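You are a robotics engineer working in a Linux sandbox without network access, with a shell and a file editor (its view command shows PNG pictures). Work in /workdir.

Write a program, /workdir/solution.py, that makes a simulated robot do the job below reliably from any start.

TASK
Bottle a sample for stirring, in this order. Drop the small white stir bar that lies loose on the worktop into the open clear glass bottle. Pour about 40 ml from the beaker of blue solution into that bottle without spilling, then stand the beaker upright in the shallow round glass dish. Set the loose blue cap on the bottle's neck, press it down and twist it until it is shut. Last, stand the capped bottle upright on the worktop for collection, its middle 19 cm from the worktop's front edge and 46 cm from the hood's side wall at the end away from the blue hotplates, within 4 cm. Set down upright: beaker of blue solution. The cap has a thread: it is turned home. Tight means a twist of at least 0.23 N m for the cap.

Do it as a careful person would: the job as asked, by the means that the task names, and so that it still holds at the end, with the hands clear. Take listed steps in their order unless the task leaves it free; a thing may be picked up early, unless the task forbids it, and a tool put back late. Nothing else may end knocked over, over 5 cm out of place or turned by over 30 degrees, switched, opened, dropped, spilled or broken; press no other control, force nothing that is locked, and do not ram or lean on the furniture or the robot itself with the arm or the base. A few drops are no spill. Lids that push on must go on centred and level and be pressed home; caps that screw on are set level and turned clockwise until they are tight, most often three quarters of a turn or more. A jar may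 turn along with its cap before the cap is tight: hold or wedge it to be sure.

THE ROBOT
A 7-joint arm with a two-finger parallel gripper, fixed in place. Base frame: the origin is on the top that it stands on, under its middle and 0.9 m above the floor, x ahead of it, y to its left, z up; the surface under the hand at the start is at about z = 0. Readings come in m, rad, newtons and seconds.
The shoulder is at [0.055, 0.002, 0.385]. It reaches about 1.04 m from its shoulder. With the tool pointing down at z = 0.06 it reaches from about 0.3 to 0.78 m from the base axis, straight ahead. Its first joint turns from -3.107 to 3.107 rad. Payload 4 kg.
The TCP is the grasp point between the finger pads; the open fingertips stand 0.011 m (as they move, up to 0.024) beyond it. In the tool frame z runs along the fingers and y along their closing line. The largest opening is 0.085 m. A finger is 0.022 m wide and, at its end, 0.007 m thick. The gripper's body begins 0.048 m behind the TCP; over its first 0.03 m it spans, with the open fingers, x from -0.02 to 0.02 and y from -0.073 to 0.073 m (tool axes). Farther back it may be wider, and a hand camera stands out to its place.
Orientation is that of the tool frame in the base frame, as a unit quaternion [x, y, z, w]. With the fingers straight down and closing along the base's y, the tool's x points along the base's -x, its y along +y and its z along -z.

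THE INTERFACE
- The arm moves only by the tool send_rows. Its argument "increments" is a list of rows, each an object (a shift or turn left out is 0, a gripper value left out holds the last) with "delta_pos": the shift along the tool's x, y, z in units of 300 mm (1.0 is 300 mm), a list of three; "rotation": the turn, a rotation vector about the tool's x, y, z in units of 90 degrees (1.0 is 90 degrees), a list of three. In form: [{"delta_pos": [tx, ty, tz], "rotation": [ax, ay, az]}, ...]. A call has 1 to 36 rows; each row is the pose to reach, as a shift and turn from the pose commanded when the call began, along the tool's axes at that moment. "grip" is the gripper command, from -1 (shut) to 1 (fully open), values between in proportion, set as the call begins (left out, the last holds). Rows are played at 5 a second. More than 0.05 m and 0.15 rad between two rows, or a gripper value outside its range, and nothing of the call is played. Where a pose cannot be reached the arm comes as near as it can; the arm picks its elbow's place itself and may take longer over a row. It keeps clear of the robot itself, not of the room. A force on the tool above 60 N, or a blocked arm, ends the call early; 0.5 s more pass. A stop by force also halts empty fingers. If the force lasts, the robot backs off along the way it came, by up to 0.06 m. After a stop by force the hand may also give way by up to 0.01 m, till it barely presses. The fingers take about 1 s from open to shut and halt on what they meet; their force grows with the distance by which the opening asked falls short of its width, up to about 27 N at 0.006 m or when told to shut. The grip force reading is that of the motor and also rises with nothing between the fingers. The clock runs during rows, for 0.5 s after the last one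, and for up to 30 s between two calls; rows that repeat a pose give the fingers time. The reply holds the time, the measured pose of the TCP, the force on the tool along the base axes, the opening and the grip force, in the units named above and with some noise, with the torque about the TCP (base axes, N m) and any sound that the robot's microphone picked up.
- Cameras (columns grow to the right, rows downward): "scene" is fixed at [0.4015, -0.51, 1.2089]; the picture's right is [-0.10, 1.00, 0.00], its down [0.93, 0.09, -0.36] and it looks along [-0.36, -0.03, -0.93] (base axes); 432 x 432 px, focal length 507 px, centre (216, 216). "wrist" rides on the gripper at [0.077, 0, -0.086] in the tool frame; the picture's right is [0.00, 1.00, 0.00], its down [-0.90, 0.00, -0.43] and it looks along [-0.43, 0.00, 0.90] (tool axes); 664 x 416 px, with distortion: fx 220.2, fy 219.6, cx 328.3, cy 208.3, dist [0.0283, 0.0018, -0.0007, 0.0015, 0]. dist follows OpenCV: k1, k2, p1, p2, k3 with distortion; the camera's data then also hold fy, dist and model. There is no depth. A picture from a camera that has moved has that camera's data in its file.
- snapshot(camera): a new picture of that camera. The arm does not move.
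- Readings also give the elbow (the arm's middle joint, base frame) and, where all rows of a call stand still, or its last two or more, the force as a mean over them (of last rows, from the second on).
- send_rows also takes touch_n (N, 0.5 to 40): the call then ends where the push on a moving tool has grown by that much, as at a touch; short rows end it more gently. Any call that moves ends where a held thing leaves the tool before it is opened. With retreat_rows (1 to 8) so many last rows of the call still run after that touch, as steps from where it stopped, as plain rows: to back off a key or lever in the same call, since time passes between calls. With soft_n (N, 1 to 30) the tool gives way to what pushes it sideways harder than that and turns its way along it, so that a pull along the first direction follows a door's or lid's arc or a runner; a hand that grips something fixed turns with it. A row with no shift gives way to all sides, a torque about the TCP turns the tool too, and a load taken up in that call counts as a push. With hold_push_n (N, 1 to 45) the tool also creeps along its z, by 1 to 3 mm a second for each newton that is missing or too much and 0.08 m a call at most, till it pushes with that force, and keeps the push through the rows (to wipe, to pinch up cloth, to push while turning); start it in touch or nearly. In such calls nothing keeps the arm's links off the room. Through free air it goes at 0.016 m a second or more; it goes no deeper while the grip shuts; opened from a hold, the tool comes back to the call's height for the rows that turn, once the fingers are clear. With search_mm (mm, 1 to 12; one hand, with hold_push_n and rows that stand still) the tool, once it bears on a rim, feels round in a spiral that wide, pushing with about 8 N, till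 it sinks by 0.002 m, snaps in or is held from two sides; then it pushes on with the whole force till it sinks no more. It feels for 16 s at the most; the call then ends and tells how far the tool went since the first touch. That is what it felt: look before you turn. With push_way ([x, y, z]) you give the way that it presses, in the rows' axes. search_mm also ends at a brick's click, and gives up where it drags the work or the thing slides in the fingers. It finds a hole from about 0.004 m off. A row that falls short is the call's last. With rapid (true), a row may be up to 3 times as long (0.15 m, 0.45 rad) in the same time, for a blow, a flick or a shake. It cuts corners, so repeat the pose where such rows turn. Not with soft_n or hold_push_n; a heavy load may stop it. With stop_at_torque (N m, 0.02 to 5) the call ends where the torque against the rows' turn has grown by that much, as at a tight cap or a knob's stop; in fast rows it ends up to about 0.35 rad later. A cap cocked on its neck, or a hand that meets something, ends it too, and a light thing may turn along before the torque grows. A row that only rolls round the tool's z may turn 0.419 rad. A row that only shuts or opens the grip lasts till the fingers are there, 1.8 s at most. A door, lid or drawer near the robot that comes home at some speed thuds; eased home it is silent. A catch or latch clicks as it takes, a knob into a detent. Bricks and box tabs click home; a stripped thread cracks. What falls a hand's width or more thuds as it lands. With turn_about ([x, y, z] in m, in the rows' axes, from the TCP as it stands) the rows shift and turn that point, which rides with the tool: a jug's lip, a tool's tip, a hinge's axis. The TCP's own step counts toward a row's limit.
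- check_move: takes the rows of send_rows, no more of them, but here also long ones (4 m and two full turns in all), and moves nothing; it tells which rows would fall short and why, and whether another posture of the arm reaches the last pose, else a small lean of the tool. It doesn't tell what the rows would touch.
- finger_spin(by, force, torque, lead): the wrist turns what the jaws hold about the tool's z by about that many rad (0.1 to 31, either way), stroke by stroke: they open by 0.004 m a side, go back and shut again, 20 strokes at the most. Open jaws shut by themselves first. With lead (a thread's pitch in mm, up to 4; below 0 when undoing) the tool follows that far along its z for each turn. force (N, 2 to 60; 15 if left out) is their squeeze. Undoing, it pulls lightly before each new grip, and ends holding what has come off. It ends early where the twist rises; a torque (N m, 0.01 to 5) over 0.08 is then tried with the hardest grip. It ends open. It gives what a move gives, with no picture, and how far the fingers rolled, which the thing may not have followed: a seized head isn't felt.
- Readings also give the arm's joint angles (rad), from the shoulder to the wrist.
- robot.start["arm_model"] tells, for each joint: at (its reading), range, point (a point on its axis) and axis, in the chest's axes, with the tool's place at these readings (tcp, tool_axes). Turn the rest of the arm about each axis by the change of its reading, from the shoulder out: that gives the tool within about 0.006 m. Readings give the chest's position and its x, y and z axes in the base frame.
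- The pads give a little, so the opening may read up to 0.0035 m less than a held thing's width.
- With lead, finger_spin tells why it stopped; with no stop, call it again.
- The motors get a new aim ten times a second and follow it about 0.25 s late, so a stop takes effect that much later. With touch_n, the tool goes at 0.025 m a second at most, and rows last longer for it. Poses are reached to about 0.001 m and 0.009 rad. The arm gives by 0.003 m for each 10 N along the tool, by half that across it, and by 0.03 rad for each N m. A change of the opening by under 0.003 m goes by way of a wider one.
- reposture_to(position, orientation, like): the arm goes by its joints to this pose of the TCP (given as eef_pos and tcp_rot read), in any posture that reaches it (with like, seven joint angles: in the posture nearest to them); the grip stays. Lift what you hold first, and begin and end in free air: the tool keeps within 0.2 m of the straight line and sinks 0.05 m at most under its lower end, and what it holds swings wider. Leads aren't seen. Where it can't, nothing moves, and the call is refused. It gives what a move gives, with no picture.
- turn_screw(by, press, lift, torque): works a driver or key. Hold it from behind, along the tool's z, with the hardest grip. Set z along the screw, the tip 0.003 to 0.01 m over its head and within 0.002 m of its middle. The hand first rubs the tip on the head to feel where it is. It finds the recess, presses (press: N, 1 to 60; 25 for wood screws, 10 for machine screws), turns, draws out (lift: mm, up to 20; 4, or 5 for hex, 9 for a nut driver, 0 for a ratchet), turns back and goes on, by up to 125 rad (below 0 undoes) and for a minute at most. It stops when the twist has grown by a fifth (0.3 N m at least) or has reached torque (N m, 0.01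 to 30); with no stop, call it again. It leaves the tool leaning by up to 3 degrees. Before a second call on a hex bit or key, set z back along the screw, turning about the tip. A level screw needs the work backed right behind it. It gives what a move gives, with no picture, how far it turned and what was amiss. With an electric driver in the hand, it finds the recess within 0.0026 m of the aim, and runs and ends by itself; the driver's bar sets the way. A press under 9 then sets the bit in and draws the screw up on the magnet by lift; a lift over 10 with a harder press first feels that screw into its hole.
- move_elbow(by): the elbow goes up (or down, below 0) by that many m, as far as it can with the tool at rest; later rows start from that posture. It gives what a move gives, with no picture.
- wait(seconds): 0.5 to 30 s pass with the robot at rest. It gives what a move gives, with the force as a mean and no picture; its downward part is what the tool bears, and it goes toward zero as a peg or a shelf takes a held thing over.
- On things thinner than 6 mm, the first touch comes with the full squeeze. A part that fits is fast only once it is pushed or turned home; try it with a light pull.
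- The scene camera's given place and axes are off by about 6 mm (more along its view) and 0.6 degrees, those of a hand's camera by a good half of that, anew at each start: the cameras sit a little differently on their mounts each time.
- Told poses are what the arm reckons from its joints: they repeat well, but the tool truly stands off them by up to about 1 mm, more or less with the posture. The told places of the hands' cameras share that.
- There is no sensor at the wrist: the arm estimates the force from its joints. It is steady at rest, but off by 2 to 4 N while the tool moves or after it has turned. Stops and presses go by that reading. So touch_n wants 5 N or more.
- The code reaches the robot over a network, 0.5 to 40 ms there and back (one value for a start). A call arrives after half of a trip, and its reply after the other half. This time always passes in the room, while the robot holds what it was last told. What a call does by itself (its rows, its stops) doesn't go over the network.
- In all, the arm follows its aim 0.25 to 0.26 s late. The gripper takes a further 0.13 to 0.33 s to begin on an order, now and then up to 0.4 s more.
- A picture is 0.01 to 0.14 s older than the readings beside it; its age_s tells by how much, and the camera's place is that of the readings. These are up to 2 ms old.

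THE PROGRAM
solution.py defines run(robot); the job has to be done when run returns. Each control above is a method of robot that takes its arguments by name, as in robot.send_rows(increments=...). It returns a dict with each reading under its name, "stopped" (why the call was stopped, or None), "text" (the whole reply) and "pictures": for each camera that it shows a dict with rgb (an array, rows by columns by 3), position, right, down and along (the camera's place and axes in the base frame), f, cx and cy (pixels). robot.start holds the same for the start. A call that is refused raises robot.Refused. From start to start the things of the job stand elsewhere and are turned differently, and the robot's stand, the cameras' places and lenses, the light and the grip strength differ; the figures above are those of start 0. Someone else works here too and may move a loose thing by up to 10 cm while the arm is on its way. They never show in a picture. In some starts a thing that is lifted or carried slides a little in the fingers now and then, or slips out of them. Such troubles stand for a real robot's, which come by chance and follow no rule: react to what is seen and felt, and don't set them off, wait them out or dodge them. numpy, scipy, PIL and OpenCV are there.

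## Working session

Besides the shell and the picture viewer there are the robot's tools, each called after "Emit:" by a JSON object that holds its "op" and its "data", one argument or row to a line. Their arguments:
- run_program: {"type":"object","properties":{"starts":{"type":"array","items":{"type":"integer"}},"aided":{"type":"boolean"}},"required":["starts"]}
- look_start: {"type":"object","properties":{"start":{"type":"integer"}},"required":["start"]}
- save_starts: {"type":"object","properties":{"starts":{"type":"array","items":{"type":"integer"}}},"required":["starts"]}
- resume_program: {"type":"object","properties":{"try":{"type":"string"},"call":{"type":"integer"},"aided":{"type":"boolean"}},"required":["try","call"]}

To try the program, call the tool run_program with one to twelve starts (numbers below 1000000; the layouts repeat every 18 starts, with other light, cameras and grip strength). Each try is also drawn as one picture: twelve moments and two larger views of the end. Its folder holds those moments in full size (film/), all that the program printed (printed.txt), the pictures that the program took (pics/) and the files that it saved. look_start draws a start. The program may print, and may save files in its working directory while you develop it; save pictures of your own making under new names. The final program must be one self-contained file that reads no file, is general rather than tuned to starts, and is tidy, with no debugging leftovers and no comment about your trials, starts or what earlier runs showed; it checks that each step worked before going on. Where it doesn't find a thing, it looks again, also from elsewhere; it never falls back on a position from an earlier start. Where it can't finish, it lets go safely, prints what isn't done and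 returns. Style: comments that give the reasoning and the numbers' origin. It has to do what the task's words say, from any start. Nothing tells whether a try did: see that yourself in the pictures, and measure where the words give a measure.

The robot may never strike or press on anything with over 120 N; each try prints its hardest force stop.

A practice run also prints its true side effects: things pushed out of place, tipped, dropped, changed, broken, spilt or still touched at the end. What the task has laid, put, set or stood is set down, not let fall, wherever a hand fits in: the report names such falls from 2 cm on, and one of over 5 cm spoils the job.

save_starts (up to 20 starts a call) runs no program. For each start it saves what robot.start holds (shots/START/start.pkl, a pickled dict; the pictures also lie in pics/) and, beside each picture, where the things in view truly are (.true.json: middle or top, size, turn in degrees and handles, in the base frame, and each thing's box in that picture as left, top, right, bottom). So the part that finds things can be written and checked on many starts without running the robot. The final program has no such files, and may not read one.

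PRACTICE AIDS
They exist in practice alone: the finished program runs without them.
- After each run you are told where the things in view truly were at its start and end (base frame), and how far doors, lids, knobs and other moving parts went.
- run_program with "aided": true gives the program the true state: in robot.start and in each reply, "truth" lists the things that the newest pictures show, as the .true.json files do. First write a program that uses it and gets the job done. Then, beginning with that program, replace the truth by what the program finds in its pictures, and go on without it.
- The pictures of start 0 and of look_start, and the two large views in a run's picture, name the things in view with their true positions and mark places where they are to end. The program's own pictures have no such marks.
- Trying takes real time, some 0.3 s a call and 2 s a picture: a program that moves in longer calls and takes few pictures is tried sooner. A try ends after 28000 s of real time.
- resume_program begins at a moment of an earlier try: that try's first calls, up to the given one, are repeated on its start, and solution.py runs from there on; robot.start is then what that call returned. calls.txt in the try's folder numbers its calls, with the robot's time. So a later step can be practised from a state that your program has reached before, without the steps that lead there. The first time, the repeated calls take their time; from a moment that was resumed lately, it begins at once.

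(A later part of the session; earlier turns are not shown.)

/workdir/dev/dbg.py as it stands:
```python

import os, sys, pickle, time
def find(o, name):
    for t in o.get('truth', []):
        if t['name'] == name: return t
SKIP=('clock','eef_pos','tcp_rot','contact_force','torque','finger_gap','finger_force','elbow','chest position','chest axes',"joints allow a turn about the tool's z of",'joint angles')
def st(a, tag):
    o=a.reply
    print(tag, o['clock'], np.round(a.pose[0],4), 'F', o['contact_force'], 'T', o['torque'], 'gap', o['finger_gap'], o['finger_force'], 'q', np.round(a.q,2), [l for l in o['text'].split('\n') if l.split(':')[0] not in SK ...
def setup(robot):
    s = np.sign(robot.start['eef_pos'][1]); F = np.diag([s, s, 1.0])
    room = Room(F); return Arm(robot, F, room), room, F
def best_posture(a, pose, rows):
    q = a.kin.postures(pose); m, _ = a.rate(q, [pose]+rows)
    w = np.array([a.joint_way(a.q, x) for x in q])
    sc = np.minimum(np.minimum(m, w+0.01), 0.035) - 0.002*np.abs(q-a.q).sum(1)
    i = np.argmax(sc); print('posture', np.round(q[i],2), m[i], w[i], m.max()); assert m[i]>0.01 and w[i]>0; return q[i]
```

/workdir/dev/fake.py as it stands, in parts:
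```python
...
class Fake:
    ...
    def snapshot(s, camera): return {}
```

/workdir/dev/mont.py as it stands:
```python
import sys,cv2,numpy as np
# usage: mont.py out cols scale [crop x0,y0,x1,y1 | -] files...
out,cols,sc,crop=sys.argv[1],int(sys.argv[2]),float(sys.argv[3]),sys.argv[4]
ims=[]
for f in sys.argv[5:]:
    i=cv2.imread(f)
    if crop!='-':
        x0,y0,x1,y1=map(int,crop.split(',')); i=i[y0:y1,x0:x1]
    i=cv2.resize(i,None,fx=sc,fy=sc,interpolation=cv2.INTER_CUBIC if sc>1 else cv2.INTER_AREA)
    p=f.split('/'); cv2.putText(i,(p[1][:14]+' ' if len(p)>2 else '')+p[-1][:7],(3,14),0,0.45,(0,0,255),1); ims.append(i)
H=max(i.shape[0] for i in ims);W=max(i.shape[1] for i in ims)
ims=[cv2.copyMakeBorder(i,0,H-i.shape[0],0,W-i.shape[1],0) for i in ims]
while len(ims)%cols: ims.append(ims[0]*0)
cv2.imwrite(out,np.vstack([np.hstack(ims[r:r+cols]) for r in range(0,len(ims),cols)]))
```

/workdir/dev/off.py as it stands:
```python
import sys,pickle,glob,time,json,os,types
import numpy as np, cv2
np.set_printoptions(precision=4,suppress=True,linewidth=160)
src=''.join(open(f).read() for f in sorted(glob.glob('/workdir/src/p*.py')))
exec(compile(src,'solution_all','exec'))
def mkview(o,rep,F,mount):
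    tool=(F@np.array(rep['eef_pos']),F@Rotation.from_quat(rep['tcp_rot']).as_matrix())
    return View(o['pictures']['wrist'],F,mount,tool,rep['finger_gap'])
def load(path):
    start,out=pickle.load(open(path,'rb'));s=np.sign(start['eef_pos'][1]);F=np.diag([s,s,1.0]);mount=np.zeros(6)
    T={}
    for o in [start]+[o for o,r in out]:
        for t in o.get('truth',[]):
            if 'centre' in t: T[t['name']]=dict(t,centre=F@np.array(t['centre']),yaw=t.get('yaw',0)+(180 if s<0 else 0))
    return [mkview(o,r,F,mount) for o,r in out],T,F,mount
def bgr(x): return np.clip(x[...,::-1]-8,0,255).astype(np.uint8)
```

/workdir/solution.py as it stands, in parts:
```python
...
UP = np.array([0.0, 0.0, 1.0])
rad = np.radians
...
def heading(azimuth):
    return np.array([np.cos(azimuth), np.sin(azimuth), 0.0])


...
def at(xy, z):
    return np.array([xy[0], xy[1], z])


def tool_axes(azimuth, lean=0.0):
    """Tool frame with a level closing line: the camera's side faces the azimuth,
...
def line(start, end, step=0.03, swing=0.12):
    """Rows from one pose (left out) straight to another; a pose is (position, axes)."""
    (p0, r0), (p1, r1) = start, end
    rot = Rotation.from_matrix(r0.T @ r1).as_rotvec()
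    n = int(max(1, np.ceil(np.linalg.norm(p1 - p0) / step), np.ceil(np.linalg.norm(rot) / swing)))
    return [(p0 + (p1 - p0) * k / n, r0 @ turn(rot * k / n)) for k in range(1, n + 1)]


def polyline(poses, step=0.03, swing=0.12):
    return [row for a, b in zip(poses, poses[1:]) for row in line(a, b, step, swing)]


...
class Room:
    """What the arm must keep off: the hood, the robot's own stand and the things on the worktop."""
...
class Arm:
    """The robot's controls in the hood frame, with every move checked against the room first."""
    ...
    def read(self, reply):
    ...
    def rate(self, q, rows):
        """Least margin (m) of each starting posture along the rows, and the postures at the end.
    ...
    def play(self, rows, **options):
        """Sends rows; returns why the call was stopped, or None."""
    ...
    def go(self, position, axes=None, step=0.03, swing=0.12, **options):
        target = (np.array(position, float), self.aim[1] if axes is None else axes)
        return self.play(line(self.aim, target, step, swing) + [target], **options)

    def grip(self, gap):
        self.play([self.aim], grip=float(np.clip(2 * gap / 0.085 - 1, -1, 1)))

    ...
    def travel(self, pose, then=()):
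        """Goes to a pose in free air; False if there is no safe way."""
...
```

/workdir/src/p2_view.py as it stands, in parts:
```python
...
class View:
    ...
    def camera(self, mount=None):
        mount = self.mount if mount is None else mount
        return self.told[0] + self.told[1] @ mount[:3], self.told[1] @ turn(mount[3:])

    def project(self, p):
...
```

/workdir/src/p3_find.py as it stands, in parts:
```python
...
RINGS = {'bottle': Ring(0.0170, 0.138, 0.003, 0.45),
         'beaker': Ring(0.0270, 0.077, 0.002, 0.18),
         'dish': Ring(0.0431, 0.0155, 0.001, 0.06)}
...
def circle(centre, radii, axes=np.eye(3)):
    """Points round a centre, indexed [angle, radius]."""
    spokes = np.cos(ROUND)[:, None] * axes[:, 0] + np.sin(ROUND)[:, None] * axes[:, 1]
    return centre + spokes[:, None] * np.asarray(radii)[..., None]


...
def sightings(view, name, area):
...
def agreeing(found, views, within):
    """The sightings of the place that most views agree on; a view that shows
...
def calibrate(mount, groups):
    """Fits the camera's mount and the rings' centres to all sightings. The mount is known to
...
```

View /workdir/view/a.png

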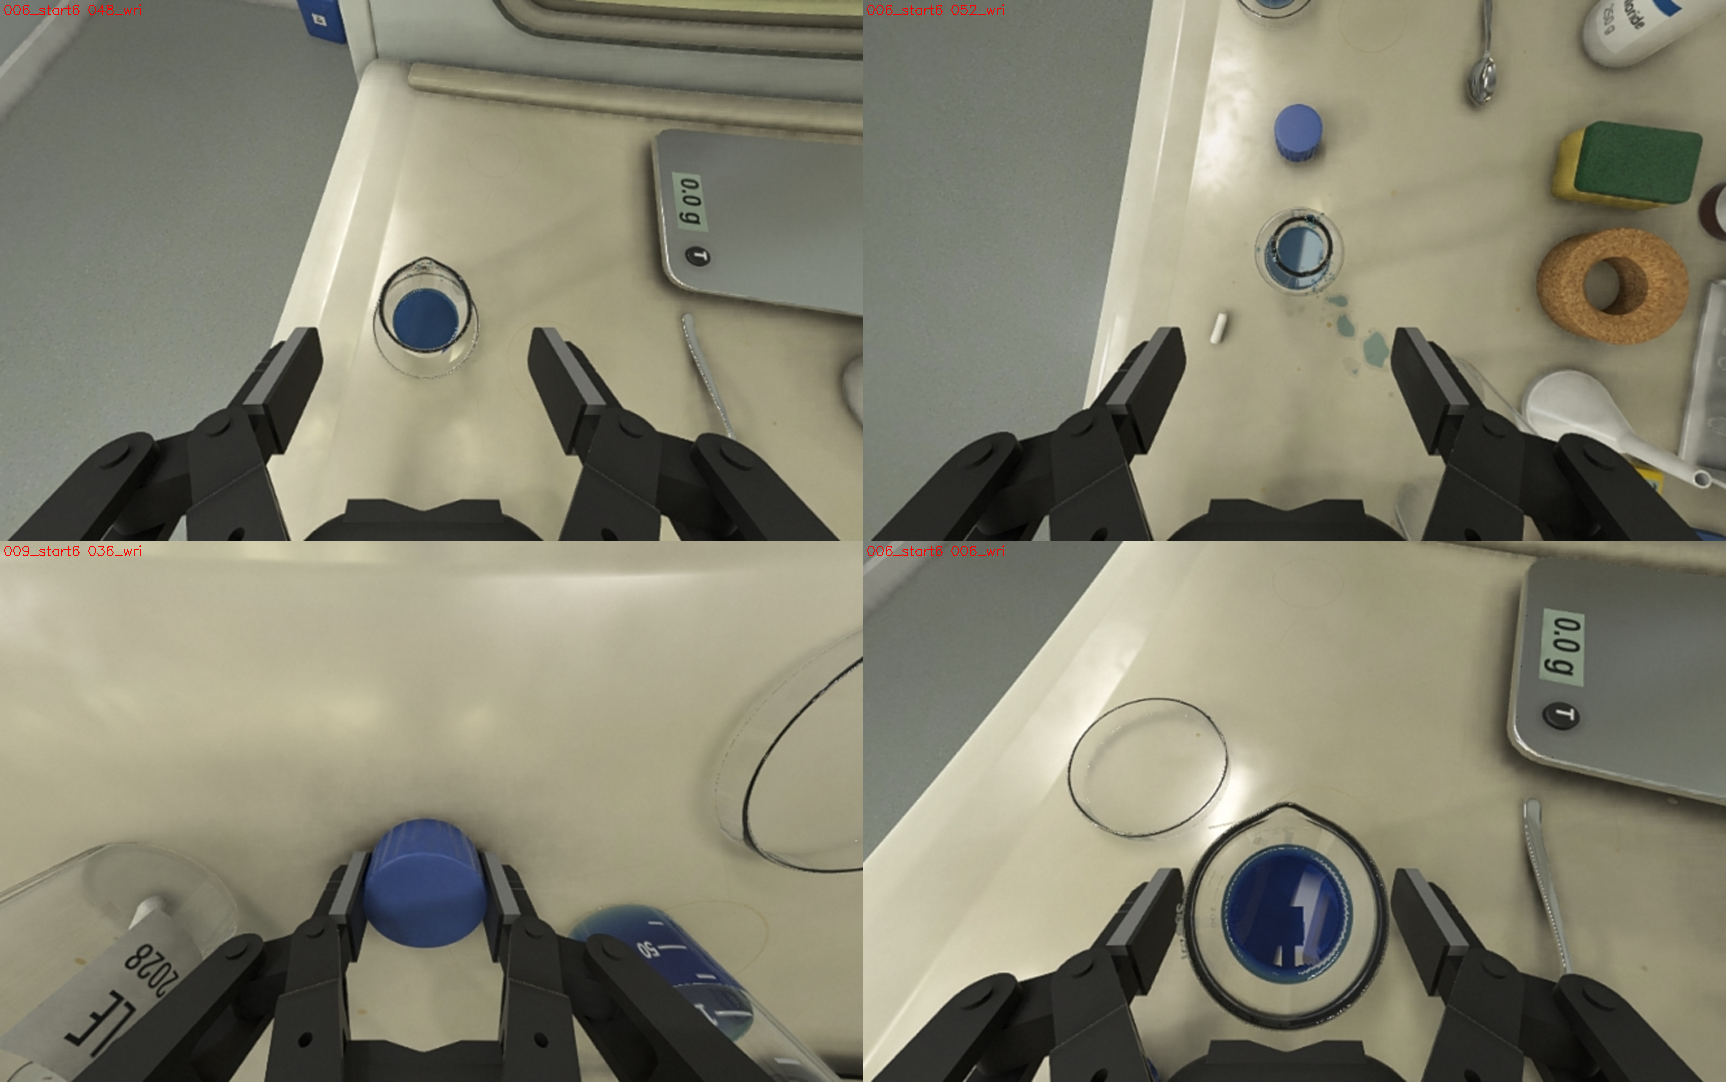

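```bash
cd /workdir && cat runs/006_start6/calls.txt | head -20; tail -5 runs/006_start6/printed.txt; cat >> dev/dbg.py <<'E'
def resume(robot, n):
    st0=pickle.load(open('/workdir/shots/%d/start.pkl'%n,'rb')); now=robot.start
    robot.start=dict(st0, **{k:v for k,v in now.items() if k not in('arm_model','chest axes','chest position')})
    s=np.sign(st0['eef_pos'][1]); F=np.diag([s,s,1.0]); room=Room(F); return Arm(robot,F,room), room, F
def snap(a, tag):
    o = a.robot.snapshot(camera='wrist'); a.last=o; pickle.dump((tag, o, a.reply), open('s_%s.pkl'%tag,'wb')); return o
def tr(a, *names):
    print('    ', [(t['name'][:6], t['centre'], t.get('yaw'), t.get('tilt')) for t in a.last.get('truth',[]) if t['name'] in names])
E
cat > dev/e7.py <<'E'
def run(robot):
    a, room, F = resume(robot, 6)
    M, D = np.array([0.031,0.496,0]), np.array([-0.041,0.772,0])
    room.things = {'bottle': [(M[:2], 0.035, 0.136)]}
    az = rad(140); al = rad(45); R = tool_axes(az, al); h = heading(az)
    lip = R.T@(h*0.031+[0,0,0.076-0.045])
    def pose(d):
        Rt = tool_axes(az, al-rad(d))
        L = at(M, 0.136+np.interp(d, [0, 40, 50, 70], [0.09, 0.022, 0.014, 0.008])) - h*0.003
        return L-Rt@lip, Rt
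    a.play([pose(d) for d in (42,44,46,47)])
    a.play([pose(d) for d in SCHED]); snap(a,'hold')
    a.play([pose(d) for d in np.arange(45, -1, -3)]); a.read(robot.wait(seconds=2)); snap(a,'back')
    RD = tool_axes(rad(100), al)
    a.go(at(D,0.2), RD, step=0.015)
    a.go(at(D,0.06), RD, step=0.015)
    a.go(at(D,0.035), RD, step=0.002, touch_n=6)
    a.grip(0.085)
    a.go(a.aim[0]-RD[:,2]*0.05+[0,0,0.05], step=0.015)
    a.go([0, 0.65, 0.25])
    a.go([M[0], M[1]-0.07, 0.2], tool_axes(rad(100), 0.45)); snap(a,'top')
    if SIDE:
      for P,tag,az in ((M,'sideM',rad(170)),(D,'sideD',rad(20))):
        R = tool_axes(az, rad(65)); cam=at(P,0.15)-heading(az)*0.15; p=cam-R@[0.077,0,-0.086]
        if a.travel((p+UP*0.15,R), line((p+UP*0.15,R),(p,R))): a.go(p); snap(a,tag); a.go(p+UP*0.15)
SIDE=True
SCHED=[52,58,64,70]+[71]*10+[64,56,48]
E
cat src/p*.py dev/dbg.py dev/e7.py > solution.py
```

```text
1 5.2 s reposture_to
2 7.0 s send_rows
3 7.0 s snapshot
4 9.3 s send_rows
5 9.3 s snapshot
6 11.3 s send_rows
7 11.3 s snapshot
8 14.3 s send_rows
9 14.3 s snapshot
10 18.4 s send_rows
11 18.4 s snapshot
12 23.0 s send_rows
13 23.0 s snapshot
14 25.1 s send_rows
15 25.1 s snapshot
16 27.2 s send_rows
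17 27.2 s snapshot
18 29.4 s send_rows
19 29.4 s snapshot
20 31.5 s send_rows
                     ~~~~~~~~~~~~^^^^^^^^^^^^^^^^^^^^^^^^^
  File "solution.py", line 295, in best_posture
    i = np.argmax(sc); print('posture', np.round(q[i],2), m[i], w[i], m.max()); assert m[i]>0.01 and w[i]>0; return q[i]
                                                                                       ^^^^^^^^^^^^^^^^^^^^
AssertionError
```

Emit:
{"op": "resume_program", "data": {
  "try": "006_start6",
  "call": 12,
  "aided": true
}}

```text
start 6: the program ran to its end; ended at 52 s after 14 calls; force stops 0; side effects: none; picture: runs/015_start6/film.png
truly, at the start (base frame, m): long stir bar middle [-0.037, 0.408, 0.005], turned 81.0 degrees; sample bottle middle [0.031, 0.496, 0.068], turned 170.0 degrees; beaker of blue solution middle [0.058, 0.72, 0.038], turned -73.0 degrees; glass dish middle [-0.041, 0.772, 0.007], turned 178.0 degrees; hood worktop front top [0.015, 0.41, 0.0], turned -90.0 degrees; conical flask middle [0.21, 0.38, 0.073], turned -90.0 degrees; lab beaker middle [0.21, 0.26, 0.048], turned -50.0 degrees
truly, at the end (base frame, m): long stir bar middle [-0.037, 0.408, 0.005], turned 81.0 degrees; sample bottle middle [0.031, 0.496, 0.068], turned 170.0 degrees; beaker of blue solution middle [-0.041, 0.772, 0.042], turned -80.0 degrees; glass dish middle [-0.041, 0.772, 0.007], turned 178.0 degrees; hood worktop front top [0.015, 0.41, 0.0], turned -90.0 degrees; conical flask middle [0.21, 0.38, 0.073], turned -90.0 degrees; cap middle [0.01, 0.62, 0.013], turned -90.0 degrees; lab beaker middle [0.21, 0.26, 0.048], turned -50.0 degrees; small funnel middle [0.33, 0.38, 0.048], turned -90.0 degrees; cork ring middle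 [0.335, 0.52, 0.015], turned -90.0 degrees; teaspoon middle [0.18, 0.75, 0.007], turned -85.0 degrees; sponge middle [0.325, 0.635, 0.016]; water valve middle [-0.193, 0.37, -0.148], turned to 0.0 degrees (shut 0.0, open 180.0); digital probe thermometer middle [0.402, 0.261, 0.007], turned -90.0 degrees; test tube middle [0.458, 0.408, 0.079], turned 107.0 degrees; test tube middle [0.458, 0.468, 0.079], turned 119.0 degrees
truly, parts that move: digital scale tare button slides from 0 (shut) to 2 (open) mm: -0 at the start, -0 to -0 on the way, -0 at the end; hood fan switch turns from -11 (shut) to 11 (open) degrees: 11 at the start, 11 to 11 on the way, 11 at the end; hood light switch turns from -11 (shut) to 11 (open) degrees: 11 at the start, 11 to 11 on the way, 11 at the end; water valve turns from 0 (shut) to 180 (open) degrees: 0 at the start, 0 to 0 on the way, 0 at the end
```

```bash
cd /workdir && python3 dev/mont.py view/a.png 2 1.3 - $(ls runs/015_start6/pics/*wrist.png | tail -5)
```

```text
(no output)
```

View /workdir/view/a.png

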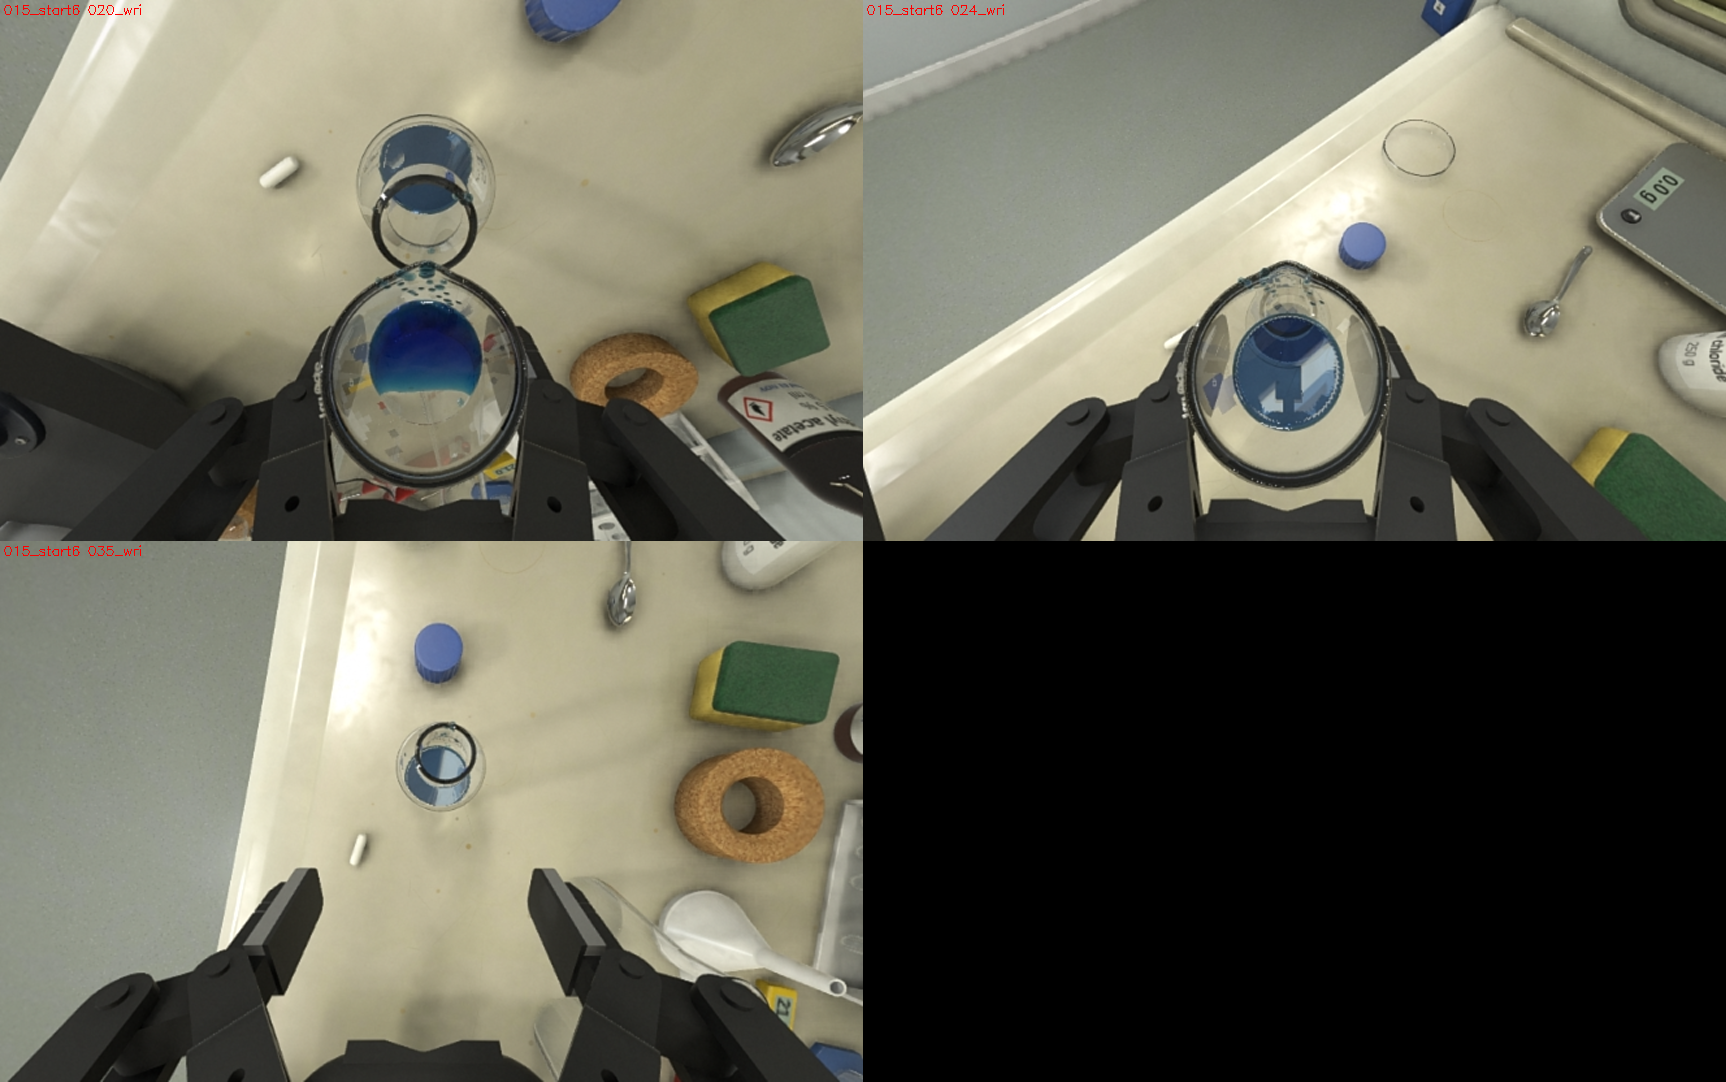

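```bash
cd /workdir && python3 - <<'E'
import pickle,glob
seen=set()
for f in glob.glob('runs/006_start6/s_*.pkl')+glob.glob('runs/009_start6/s_*.pkl'):
    tag,o,rep=pickle.load(open(f,'rb'))
    for t in o['truth']:
        if t['name'] not in seen: seen.add(t['name']); print(t)
E
```

```text
{'name': 'long stir bar', 'centre': [-0.037, 0.408, 0.005], 'size': [0.033, 0.01, 0.01], 'yaw': 81.0, 'tilt': 0, 'foot_top_z': [0.0, 0.01]}
{'name': 'sample bottle', 'centre': [0.031, 0.496, 0.068], 'size': [0.07, 0.07, 0.136], 'yaw': 170.0, 'tilt': 0, 'foot_top_z': [0.0, 0.136]}
{'name': 'beaker of blue solution', 'centre': [0.071, 0.462, 0.152], 'size': [0.059, 0.057, 0.076], 'yaw': -40.0, 'tilt': 56, 'foot_top_z': [0.106, 0.198]}
{'name': 'glass dish', 'centre': [-0.041, 0.772, 0.007], 'size': [0.088, 0.088, 0.014], 'yaw': 178.0, 'tilt': 0, 'foot_top_z': [0.0, 0.014]}
{'name': 'hood worktop front', 'top': [0.015, 0.41, 0.0], 'size': [1.12, 0.23], 'yaw': -90.0}
{'name': 'conical flask', 'centre': [0.21, 0.38, 0.073], 'size': [0.084, 0.084, 0.145], 'yaw': -90.0, 'tilt': 0, 'foot_top_z': [0.0, 0.145]}
{'name': 'cap', 'centre': [0.01, 0.62, 0.013], 'size': [0.047, 0.047, 0.026], 'yaw': -90.0, 'tilt': 0, 'foot_top_z': [0.0, 0.026]}
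{'name': 'lab beaker', 'centre': [0.21, 0.26, 0.048], 'size': [0.075, 0.071, 0.095], 'yaw': -50.0, 'tilt': 0, 'foot_top_z': [0.0, 0.095]}
{'name': 'small funnel', 'centre': [0.33, 0.38, 0.048], 'size': [0.1, 0.085, 0.095], 'yaw': -90.0, 'tilt': 0, 'foot_top_z': [0.0, 0.095]}
{'name': 'cork ring', 'centre': [0.335, 0.52, 0.015], 'size': [0.11, 0.11, 0.03], 'yaw': -90.0, 'tilt': 0, 'foot_top_z': [0.0, 0.03]}
{'name': 'teaspoon', 'centre': [0.18, 0.75, 0.007], 'size': [0.14, 0.029, 0.014], 'yaw': -85.0, 'tilt': 0, 'foot_top_z': [0.0, 0.014], 'handles': [[0.178, 0.769, 0.007]]}
{'name': 'sponge', 'centre': [0.325, 0.635, 0.016], 'corners': [[0.37, 0.605, 0.029], [0.37, 0.665, 0.003], [0.28, 0.665, 0.003], [0.28, 0.605, 0.003]], 'top_z': 0.032}
{'name': 'test tube', 'centre': [0.454, 0.499, 0.079], 'size': [0.15, 0.017, 0.017], 'yaw': 158.0, 'tilt': 92, 'foot_top_z': [0.003, 0.154]}
{'name': 'digital probe thermometer', 'centre': [0.402, 0.261, 0.007], 'size': [0.178, 0.026, 0.014], 'yaw': -90.0, 'tilt': 0, 'foot_top_z': [0.0, 0.014]}
{'name': 'jar lid', 'centre': [0.31, 0.775, 0.09], 'size': [0.07, 0.069, 0.015], 'yaw': -90.0, 'tilt': 0, 'foot_top_z': [0.083, 0.098]}
{'name': 'digital scale tare button', 'centre': [0.174, 0.865, 0.019], 'handles': [[0.174, 0.865, 0.021]], 'moves': 'slides', 'axis': [0.0, 0.0, -1.0], 'now': -0.0, 'shut_open': [0.0, 0.002]}
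{'name': 'salt jar', 'centre': [0.31, 0.775, 0.047], 'size': [0.072, 0.072, 0.094], 'yaw': -90.0, 'tilt': 0, 'foot_top_z': [0.0, 0.094]}
{'name': 'digital scale', 'centre': [0.26, 0.92, 0.009], 'size': [0.17, 0.22, 0.018], 'yaw': -90.0, 'tilt': 0, 'foot_top_z': [0.0, 0.018]}
{'name': 'hood fan switch', 'centre': [-0.173, 0.91, -0.144], 'handles': [[-0.177, 0.91, -0.144]], 'moves': 'turns', 'axis': [0.0, 1.0, 0.0], 'pivot': [-0.171, 0.91, -0.145], 'now': 11.0, 'shut_open': [-11.0, 11.0]}
{'name': 'hood light switch', 'centre': [-0.173, 0.97, -0.144], 'handles': [[-0.177, 0.97, -0.144]], 'moves': 'turns', 'axis': [0.0, 1.0, 0.0], 'pivot': [-0.171, 0.97, -0.145], 'now': 11.0, 'shut_open': [-11.0, 11.0]}
{'name': 'water valve', 'centre': [-0.193, 0.37, -0.148], 'handles': [[-0.194, 0.37, -0.148]], 'moves': 'turns', 'axis': [-1.0, 0.0, 0.0], 'pivot': [-0.166, 0.37, -0.148], 'now': 0.0, 'shut_open': [0.0, 180.0]}
{'name': 'beaker of water', 'centre': [0.21, 0.15, 0.048], 'size': [0.075, 0.071, 0.095], 'yaw': -90.0, 'tilt': 0, 'foot_top_z': [0.0, 0.095]}
{'name': 'nitrogen valve', 'centre': [-0.193, 0.21, -0.148], 'handles': [[-0.194, 0.21, -0.148]], 'moves': 'turns', 'axis': [-1.0, 0.0, 0.0], 'pivot': [-0.166, 0.21, -0.148], 'now': 0.0, 'shut_open': [0.0, 180.0]}
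{'name': 'kitchen tongs', 'centre': [0.35, 0.174, 0.015], 'size': [0.269, 0.045, 0.03], 'yaw': -90.0, 'tilt': 0, 'foot_top_z': [0.0, 0.03], 'handles': [[0.335, 0.206, 0.015]]}
```

```bash
cd /workdir && cat > dev/e8.py <<'E'
def run(robot):
    a, room, F = resume(robot, 6)
    M, D = np.array([0.031,0.496,0]), np.array([0.235,0.90,0])
    room.things = {'bottle': [(M[:2], 0.035, 0.136)]}
    az = rad(140); al = rad(45); R = tool_axes(az, al); h = heading(az)
    lip = R.T@(h*0.031+[0,0,0.076-0.045])
    def pose(d):
        Rt = tool_axes(az, al-rad(d))
        L = at(M, 0.136+np.interp(d, [0, 40, 50, 70], [0.09, 0.022, 0.014, 0.008])) - h*0.003
        return L-Rt@lip, Rt
    RD = tool_axes(rad(85), al)
    def weigh(tag):
        a.read(robot.wait(seconds=2)); snap(a,'hand'+tag)
        rows=polyline([a.aim,(at(D,0.2),RD),(at(D,0.08),RD)],0.015); m=a.rate(a.q[None],rows)[0]; print(m); assert m>0.005
        a.play(rows)
        a.go(at(D,0.05), RD, step=0.002, touch_n=6); z=a.pose[0][2]; print(z)
        a.grip(0.085); a.read(robot.wait(seconds=3)); snap(a,'w'+tag); tr(a,'beaker of blue solution')
        a.go(at(D,0.018+0.045)); a.grip(0); a.go(at(D,0.2),step=0.015); a.go(*pose(0),step=0.015)
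    weigh('0')
    for k,top in enumerate((64,71,77)):
        a.play([pose(d) for d in np.arange(3,46,3)]+[pose(45)]*3)
        a.play([pose(d) for d in list(np.arange(top,46,-6)[::-1])+[top]*10+list(np.arange(top-7,44,-7))+[45]])
        a.play([pose(d) for d in np.arange(42, -1, -3)]); weigh(str(k+1))
E
cat src/p*.py dev/dbg.py dev/e8.py > solution.py
```

```text
(no output)
```

Emit:
{"op": "resume_program", "data": {
  "try": "006_start6",
  "call": 10,
  "aided": true
}}

```text
start 6: the program ran to its end; ended at 184 s after 57 calls; force stops 0; side effects: beaker blue is still touched; picture: runs/016_start6/film.png
truly, at the start (base frame, m): long stir bar middle [-0.037, 0.408, 0.005], turned 81.0 degrees; sample bottle middle [0.031, 0.496, 0.068], turned 170.0 degrees; beaker of blue solution middle [0.058, 0.72, 0.038], turned -73.0 degrees; glass dish middle [-0.041, 0.772, 0.007], turned 178.0 degrees; hood worktop front top [0.015, 0.41, 0.0], turned -90.0 degrees; conical flask middle [0.21, 0.38, 0.073], turned -90.0 degrees; lab beaker middle [0.21, 0.26, 0.048], turned -50.0 degrees
truly, at the end (base frame, m): long stir bar middle [-0.037, 0.408, 0.005], turned 81.0 degrees; sample bottle middle [0.031, 0.496, 0.068], turned 170.0 degrees; beaker of blue solution middle [0.055, 0.475, 0.189], turned -40.0 degrees; glass dish middle [-0.041, 0.772, 0.007], turned 178.0 degrees; hood worktop front top [0.015, 0.41, 0.0], turned -90.0 degrees; cap middle [0.01, 0.62, 0.013], turned -90.0 degrees; small funnel middle [0.33, 0.38, 0.048], turned -90.0 degrees; cork ring middle [0.335, 0.52, 0.015], turned -90.0 degrees; teaspoon middle [0.18, 0.75, 0.007], turned -85.0 degrees; sponge middle [0.325, 0.635, 0.016]; jar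 lid middle [0.31, 0.775, 0.09], turned -90.0 degrees; salt jar middle [0.31, 0.775, 0.047], turned -90.0 degrees; water valve middle [-0.193, 0.37, -0.148], turned to 0.0 degrees (shut 0.0, open 180.0); digital scale tare button middle [0.174, 0.865, 0.019], slid to -0.0 (shut 0.0, open 0.002)
truly, parts that move: digital scale tare button slides from 0 (shut) to 2 (open) mm: -0 at the start, -0 to -0 on the way, -0 at the end; hood fan switch turns from -11 (shut) to 11 (open) degrees: 11 at the start, 11 to 11 on the way, 11 at the end; hood light switch turns from -11 (shut) to 11 (open) degrees: 11 at the start, 11 to 11 on the way, 11 at the end; water valve turns from 0 (shut) to 180 (open) degrees: 0 at the start, 0 to 0 on the way, 0 at the end
[0.04284587]
0.0634
     [('beaker', [0.235, 0.901, 0.056], -95.0, 0)]
[0.04283824]
0.0629
     [('beaker', [0.235, 0.901, 0.056], -95.0, 0)]
[0.04283754]
0.0628
     [('beaker', [0.236, 0.901, 0.056], -95.0, 0)]
[0.04283051]
0.0641
     [('beaker', [0.236, 0.901, 0.056], -96.0, 0)]
```

```bash
cd /workdir && python3 dev/mont.py view/a.png 2 1.1 - $(ls runs/016_start6/pics/*wrist.png | tail -8)
```

```text
(no output)
```

View /workdir/view/a.png

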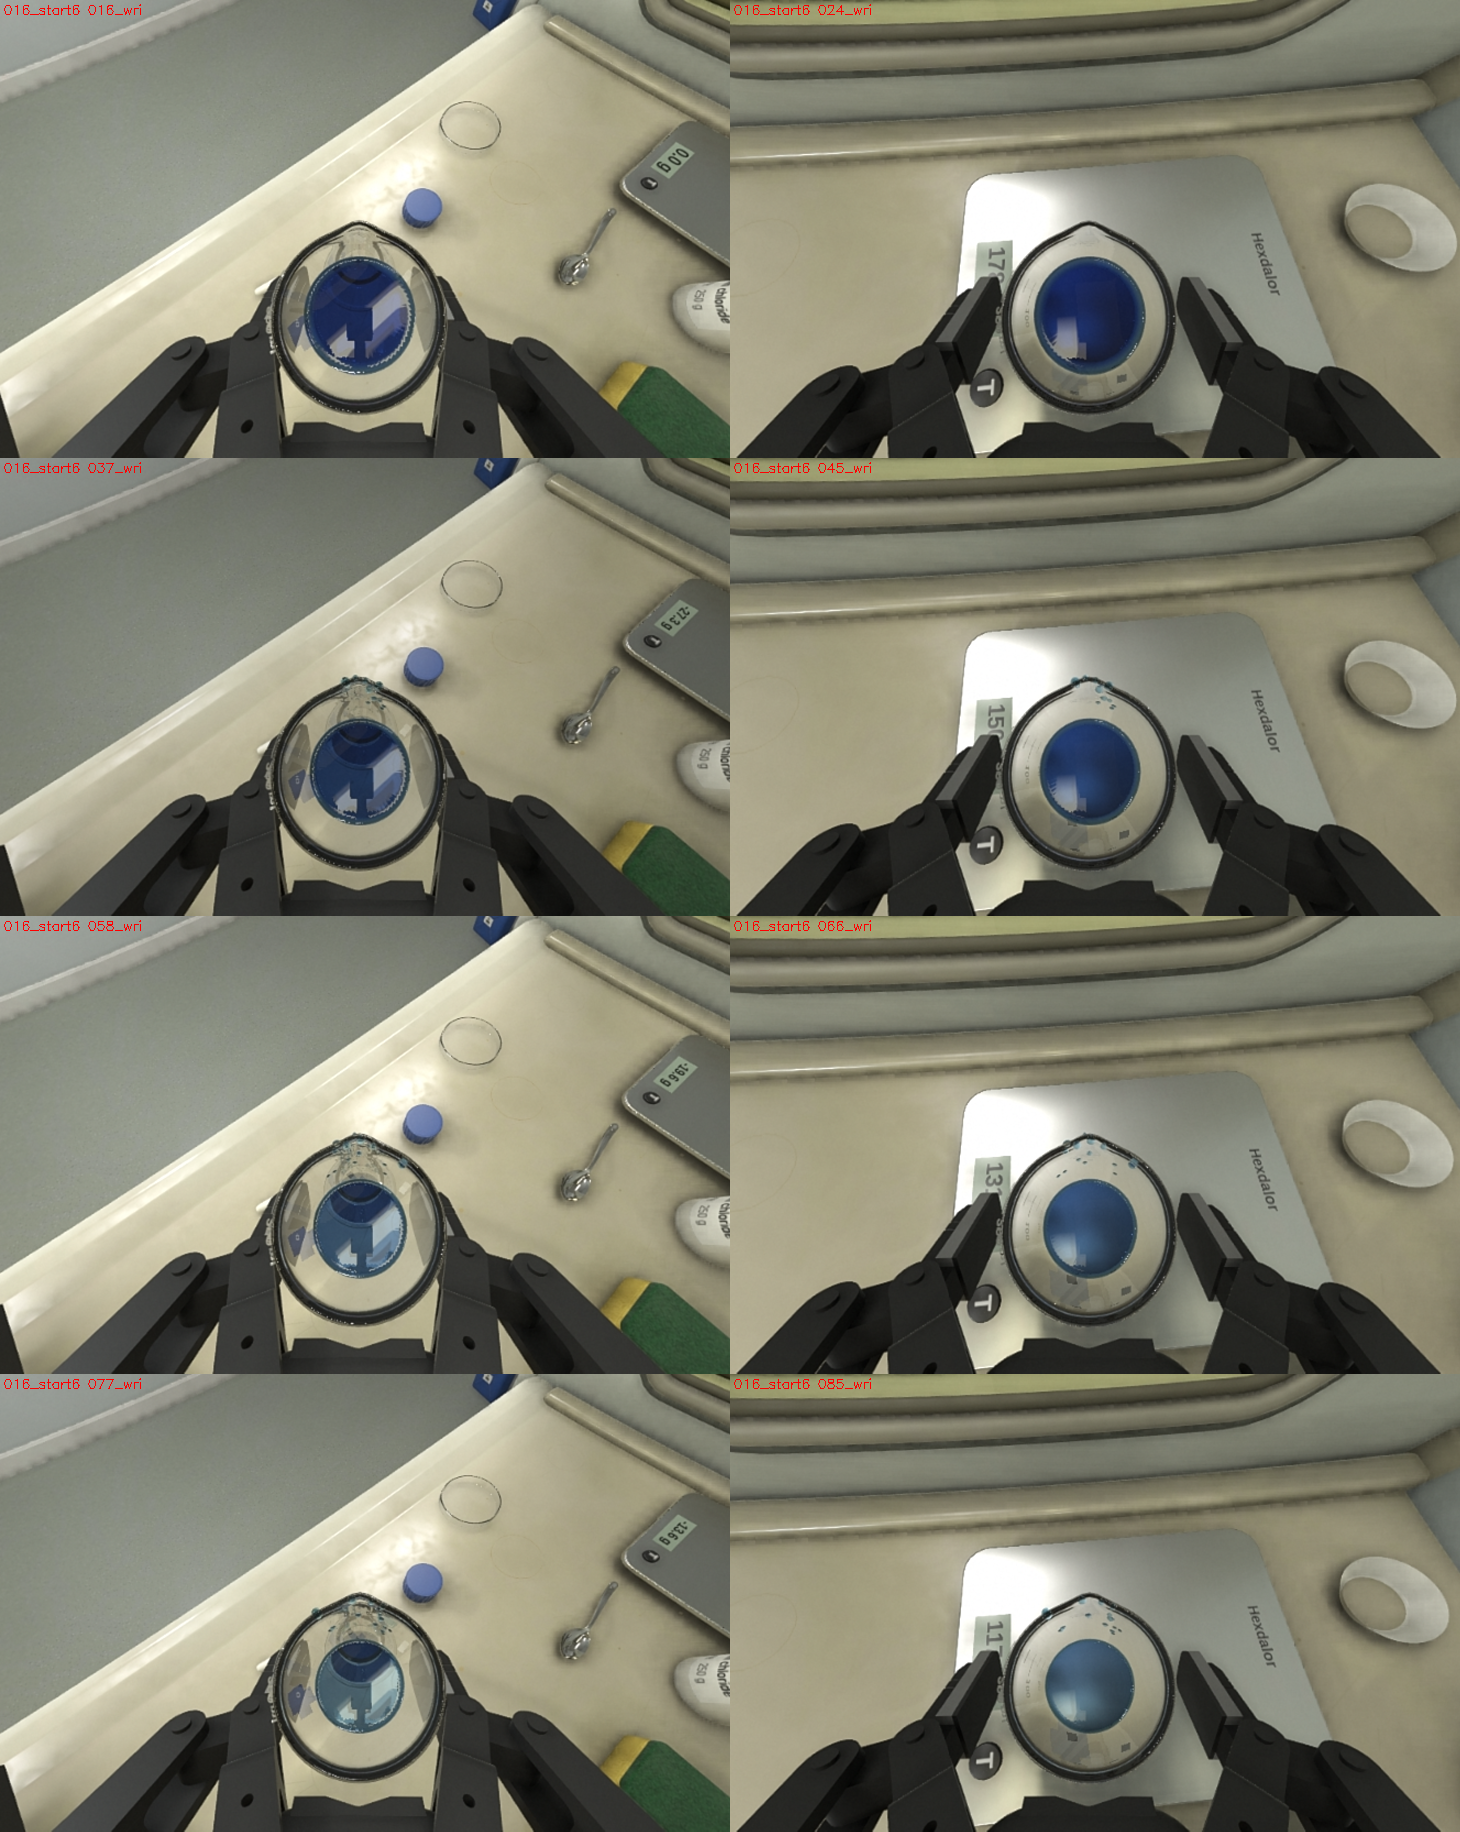

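```bash
cd /workdir && cat dev/tfind.py; cat > dev/tclut.py <<'E'
exec(open('/workdir/dev/off.py').read())
BODY={'bottle':(0.035,0.138),'beaker':(0.032,0.077),'dish':(0.045,0.016),'cap':(0.024,0.027),'bar':(0.018,0.01)}
def clutter(views, places, front):
    cell=0.003
    x,y,z=np.mgrid[front+0.02:front+0.52:cell,0.1:1.05:cell,0.015:0.18:cell].astype(np.float32)
    p=np.stack([x,y,z],-1).reshape(-1,3)
    alive=np.full(len(p),3,np.uint8); votes=np.zeros(len(p),np.uint8); idx=np.arange(len(p))
    M=[]
    for v in views:
        lines=cv2.morphologyEx(v.grey,cv2.MORPH_BLACKHAT,np.ones((7,7),np.uint8))>0.11
        ch=np.log(v.rgb/v.worktop)
        solid=(np.ptp(ch,axis=2)>0.16)|(ch.mean(2)<-0.55)
        k=np.ones((3,3),np.uint8)
        bits=cv2.dilate(lines.astype(np.uint8),np.ones((5,5),np.uint8))+2*cv2.dilate(solid.astype(np.uint8),k)
        tells=(v.open>0).astype(np.uint8)
        for name,c in places.items():
            r,top=BODY[name]
            pts=np.concatenate([circle(at(c,h),[r+0.004])[:,0] for h in (0,top)])
            if ((pts-v.camera()[0])@v.camera()[1][:,2]).min()>0.02:
                cv2.fillConvexPoly(tells,cv2.convexHull(v.project(pts).astype(np.int32)),0)
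        M.append((bits,tells))
        u=np.round(v.project(p[idx])).astype(int)
        ins=(u>=0).all(1)&(u<bits.shape[::-1]).all(1)
        j=idx[ins]; u=u[ins]; t=tells[u[:,1],u[:,0]]>0; j=j[t]; u=u[t]
        alive[j]&=bits[u[:,1],u[:,0]]; votes[j]+=1
        idx=idx[alive[idx]>0]
    return p[idx],votes[idx],alive[idx],M
if __name__=='__main__':
    ims=[]
    for f in sys.argv[1:]:
        V,T,F,m=load(f)
        area=(-0.15,0.27,0.15,1.04); groups=[(n,agreeing([s for v in V for s in sightings(v,n,area)],V,0.012)) for n in RINGS]
        c=calibrate(m,groups); places=dict(zip(RINGS,c)); places['cap']=T['cap']['centre'] if 'cap' in T else np.array([0.01,0.62,0]); places['bar']=T['long stir bar']['centre']
        t=time.time(); p,votes,alive,M=clutter(V,places,-0.175); print(time.time()-t,np.bincount(votes))
        for least in (3,):
            q=p[votes>=least]; H=np.zeros((170,320)); np.maximum.at(H,(((q[:,0]+0.155)/0.003).round().astype(int),((q[:,1]-0.1)/0.003).round().astype(int)),q[:,2])
            im=cv2.applyColorMap((H/0.18*255).astype(np.uint8),cv2.COLORMAP_JET); im[H==0]=255; im=cv2.resize(im,None,fx=2.4,fy=2.4,interpolation=0)
            for n,tt in T.items():
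                if 'size' in tt: cv2.circle(im,(int((tt['centre'][1]-0.1)/0.003*2.4),int((tt['centre'][0]+0.155)/0.003*2.4)),int(min(tt['size'][:2])/2/0.003*2.4),(0,0,0),1)
            ims.append(im)
    while len(ims)%2: ims.append(ims[0]*0)
    cv2.imwrite('view/a.png',np.vstack([np.hstack(ims[i:i+2]) for i in range(0,len(ims),2)]))
E
python3 dev/tclut.py runs/007_start*/survey.pkl
```

```text
exec(open('/workdir/dev/off.py').read())
NAMES={'bottle':'sample bottle','beaker':'beaker of blue solution','dish':'glass dish','cap':'cap','bar':'long stir bar'}
AREA=(-0.15,0.27,0.15,1.04)
for path in sys.argv[1:]:
    V,T,F,m=load(path); t=time.time(); print(path)
    found={k:[s for v in V for s in sightings(v,k,AREA)] for k in RINGS}
    G=[(k,agreeing(found[k],V,0.012)) for k in RINGS]; C=dict(zip(RINGS,calibrate(m,G)))
    for k in ('cap','bar'):
        found[k]=[s for v in V for s in sightings(v,k,AREA)]; g=agreeing(found[k],V,0.007); G.append((k,g)); C[k]=np.median([s.centre for s in g],0) if g else np.zeros(3)
    for k,g in G:
        ex=''
        if k=='bar': ex=np.round([(np.degrees(s.angle)-T[NAMES[k]]['yaw']+90)%180-90 for s in g])
        if k=='beaker':
            e=sum(spout_evidence(s._replace(centre=C[k])) for s in g); ex=(round(np.degrees(wrap(ROUND[e.argmax()]-rad(T[NAMES[k]]['yaw']+180)))),round(e.max()*1000,1))
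        print('  ',k,((C[k]-T[NAMES[k]]['centre'])[:2]*1000).round(1),round(C[k][2]*1000,1),np.round([s.score for s in g],2),'others',np.round(sorted([s.score for s in found[k] if not any(s is t for t in g)])[::-1][:4],2),ex)
    f=front_edge(V); print('   mount',(m*1000).round(1),'front %.3f wall %.3f'%(f,side_wall(V,f)),'t %.1f'%(time.time()-t))
13.17231798171997 [485296 282728  69733  13961    119]
12.891152381896973 [406082 333452 142067  48097    540]
14.604639768600464 [440087 276508  85755  14781    209]
10.287675380706787 [490625 316348 127938  56904    481]
8.453721046447754 [442340 288992 118795  25617    181]
7.264601945877075 [404995 341963 206281  94826   2082     23]
```

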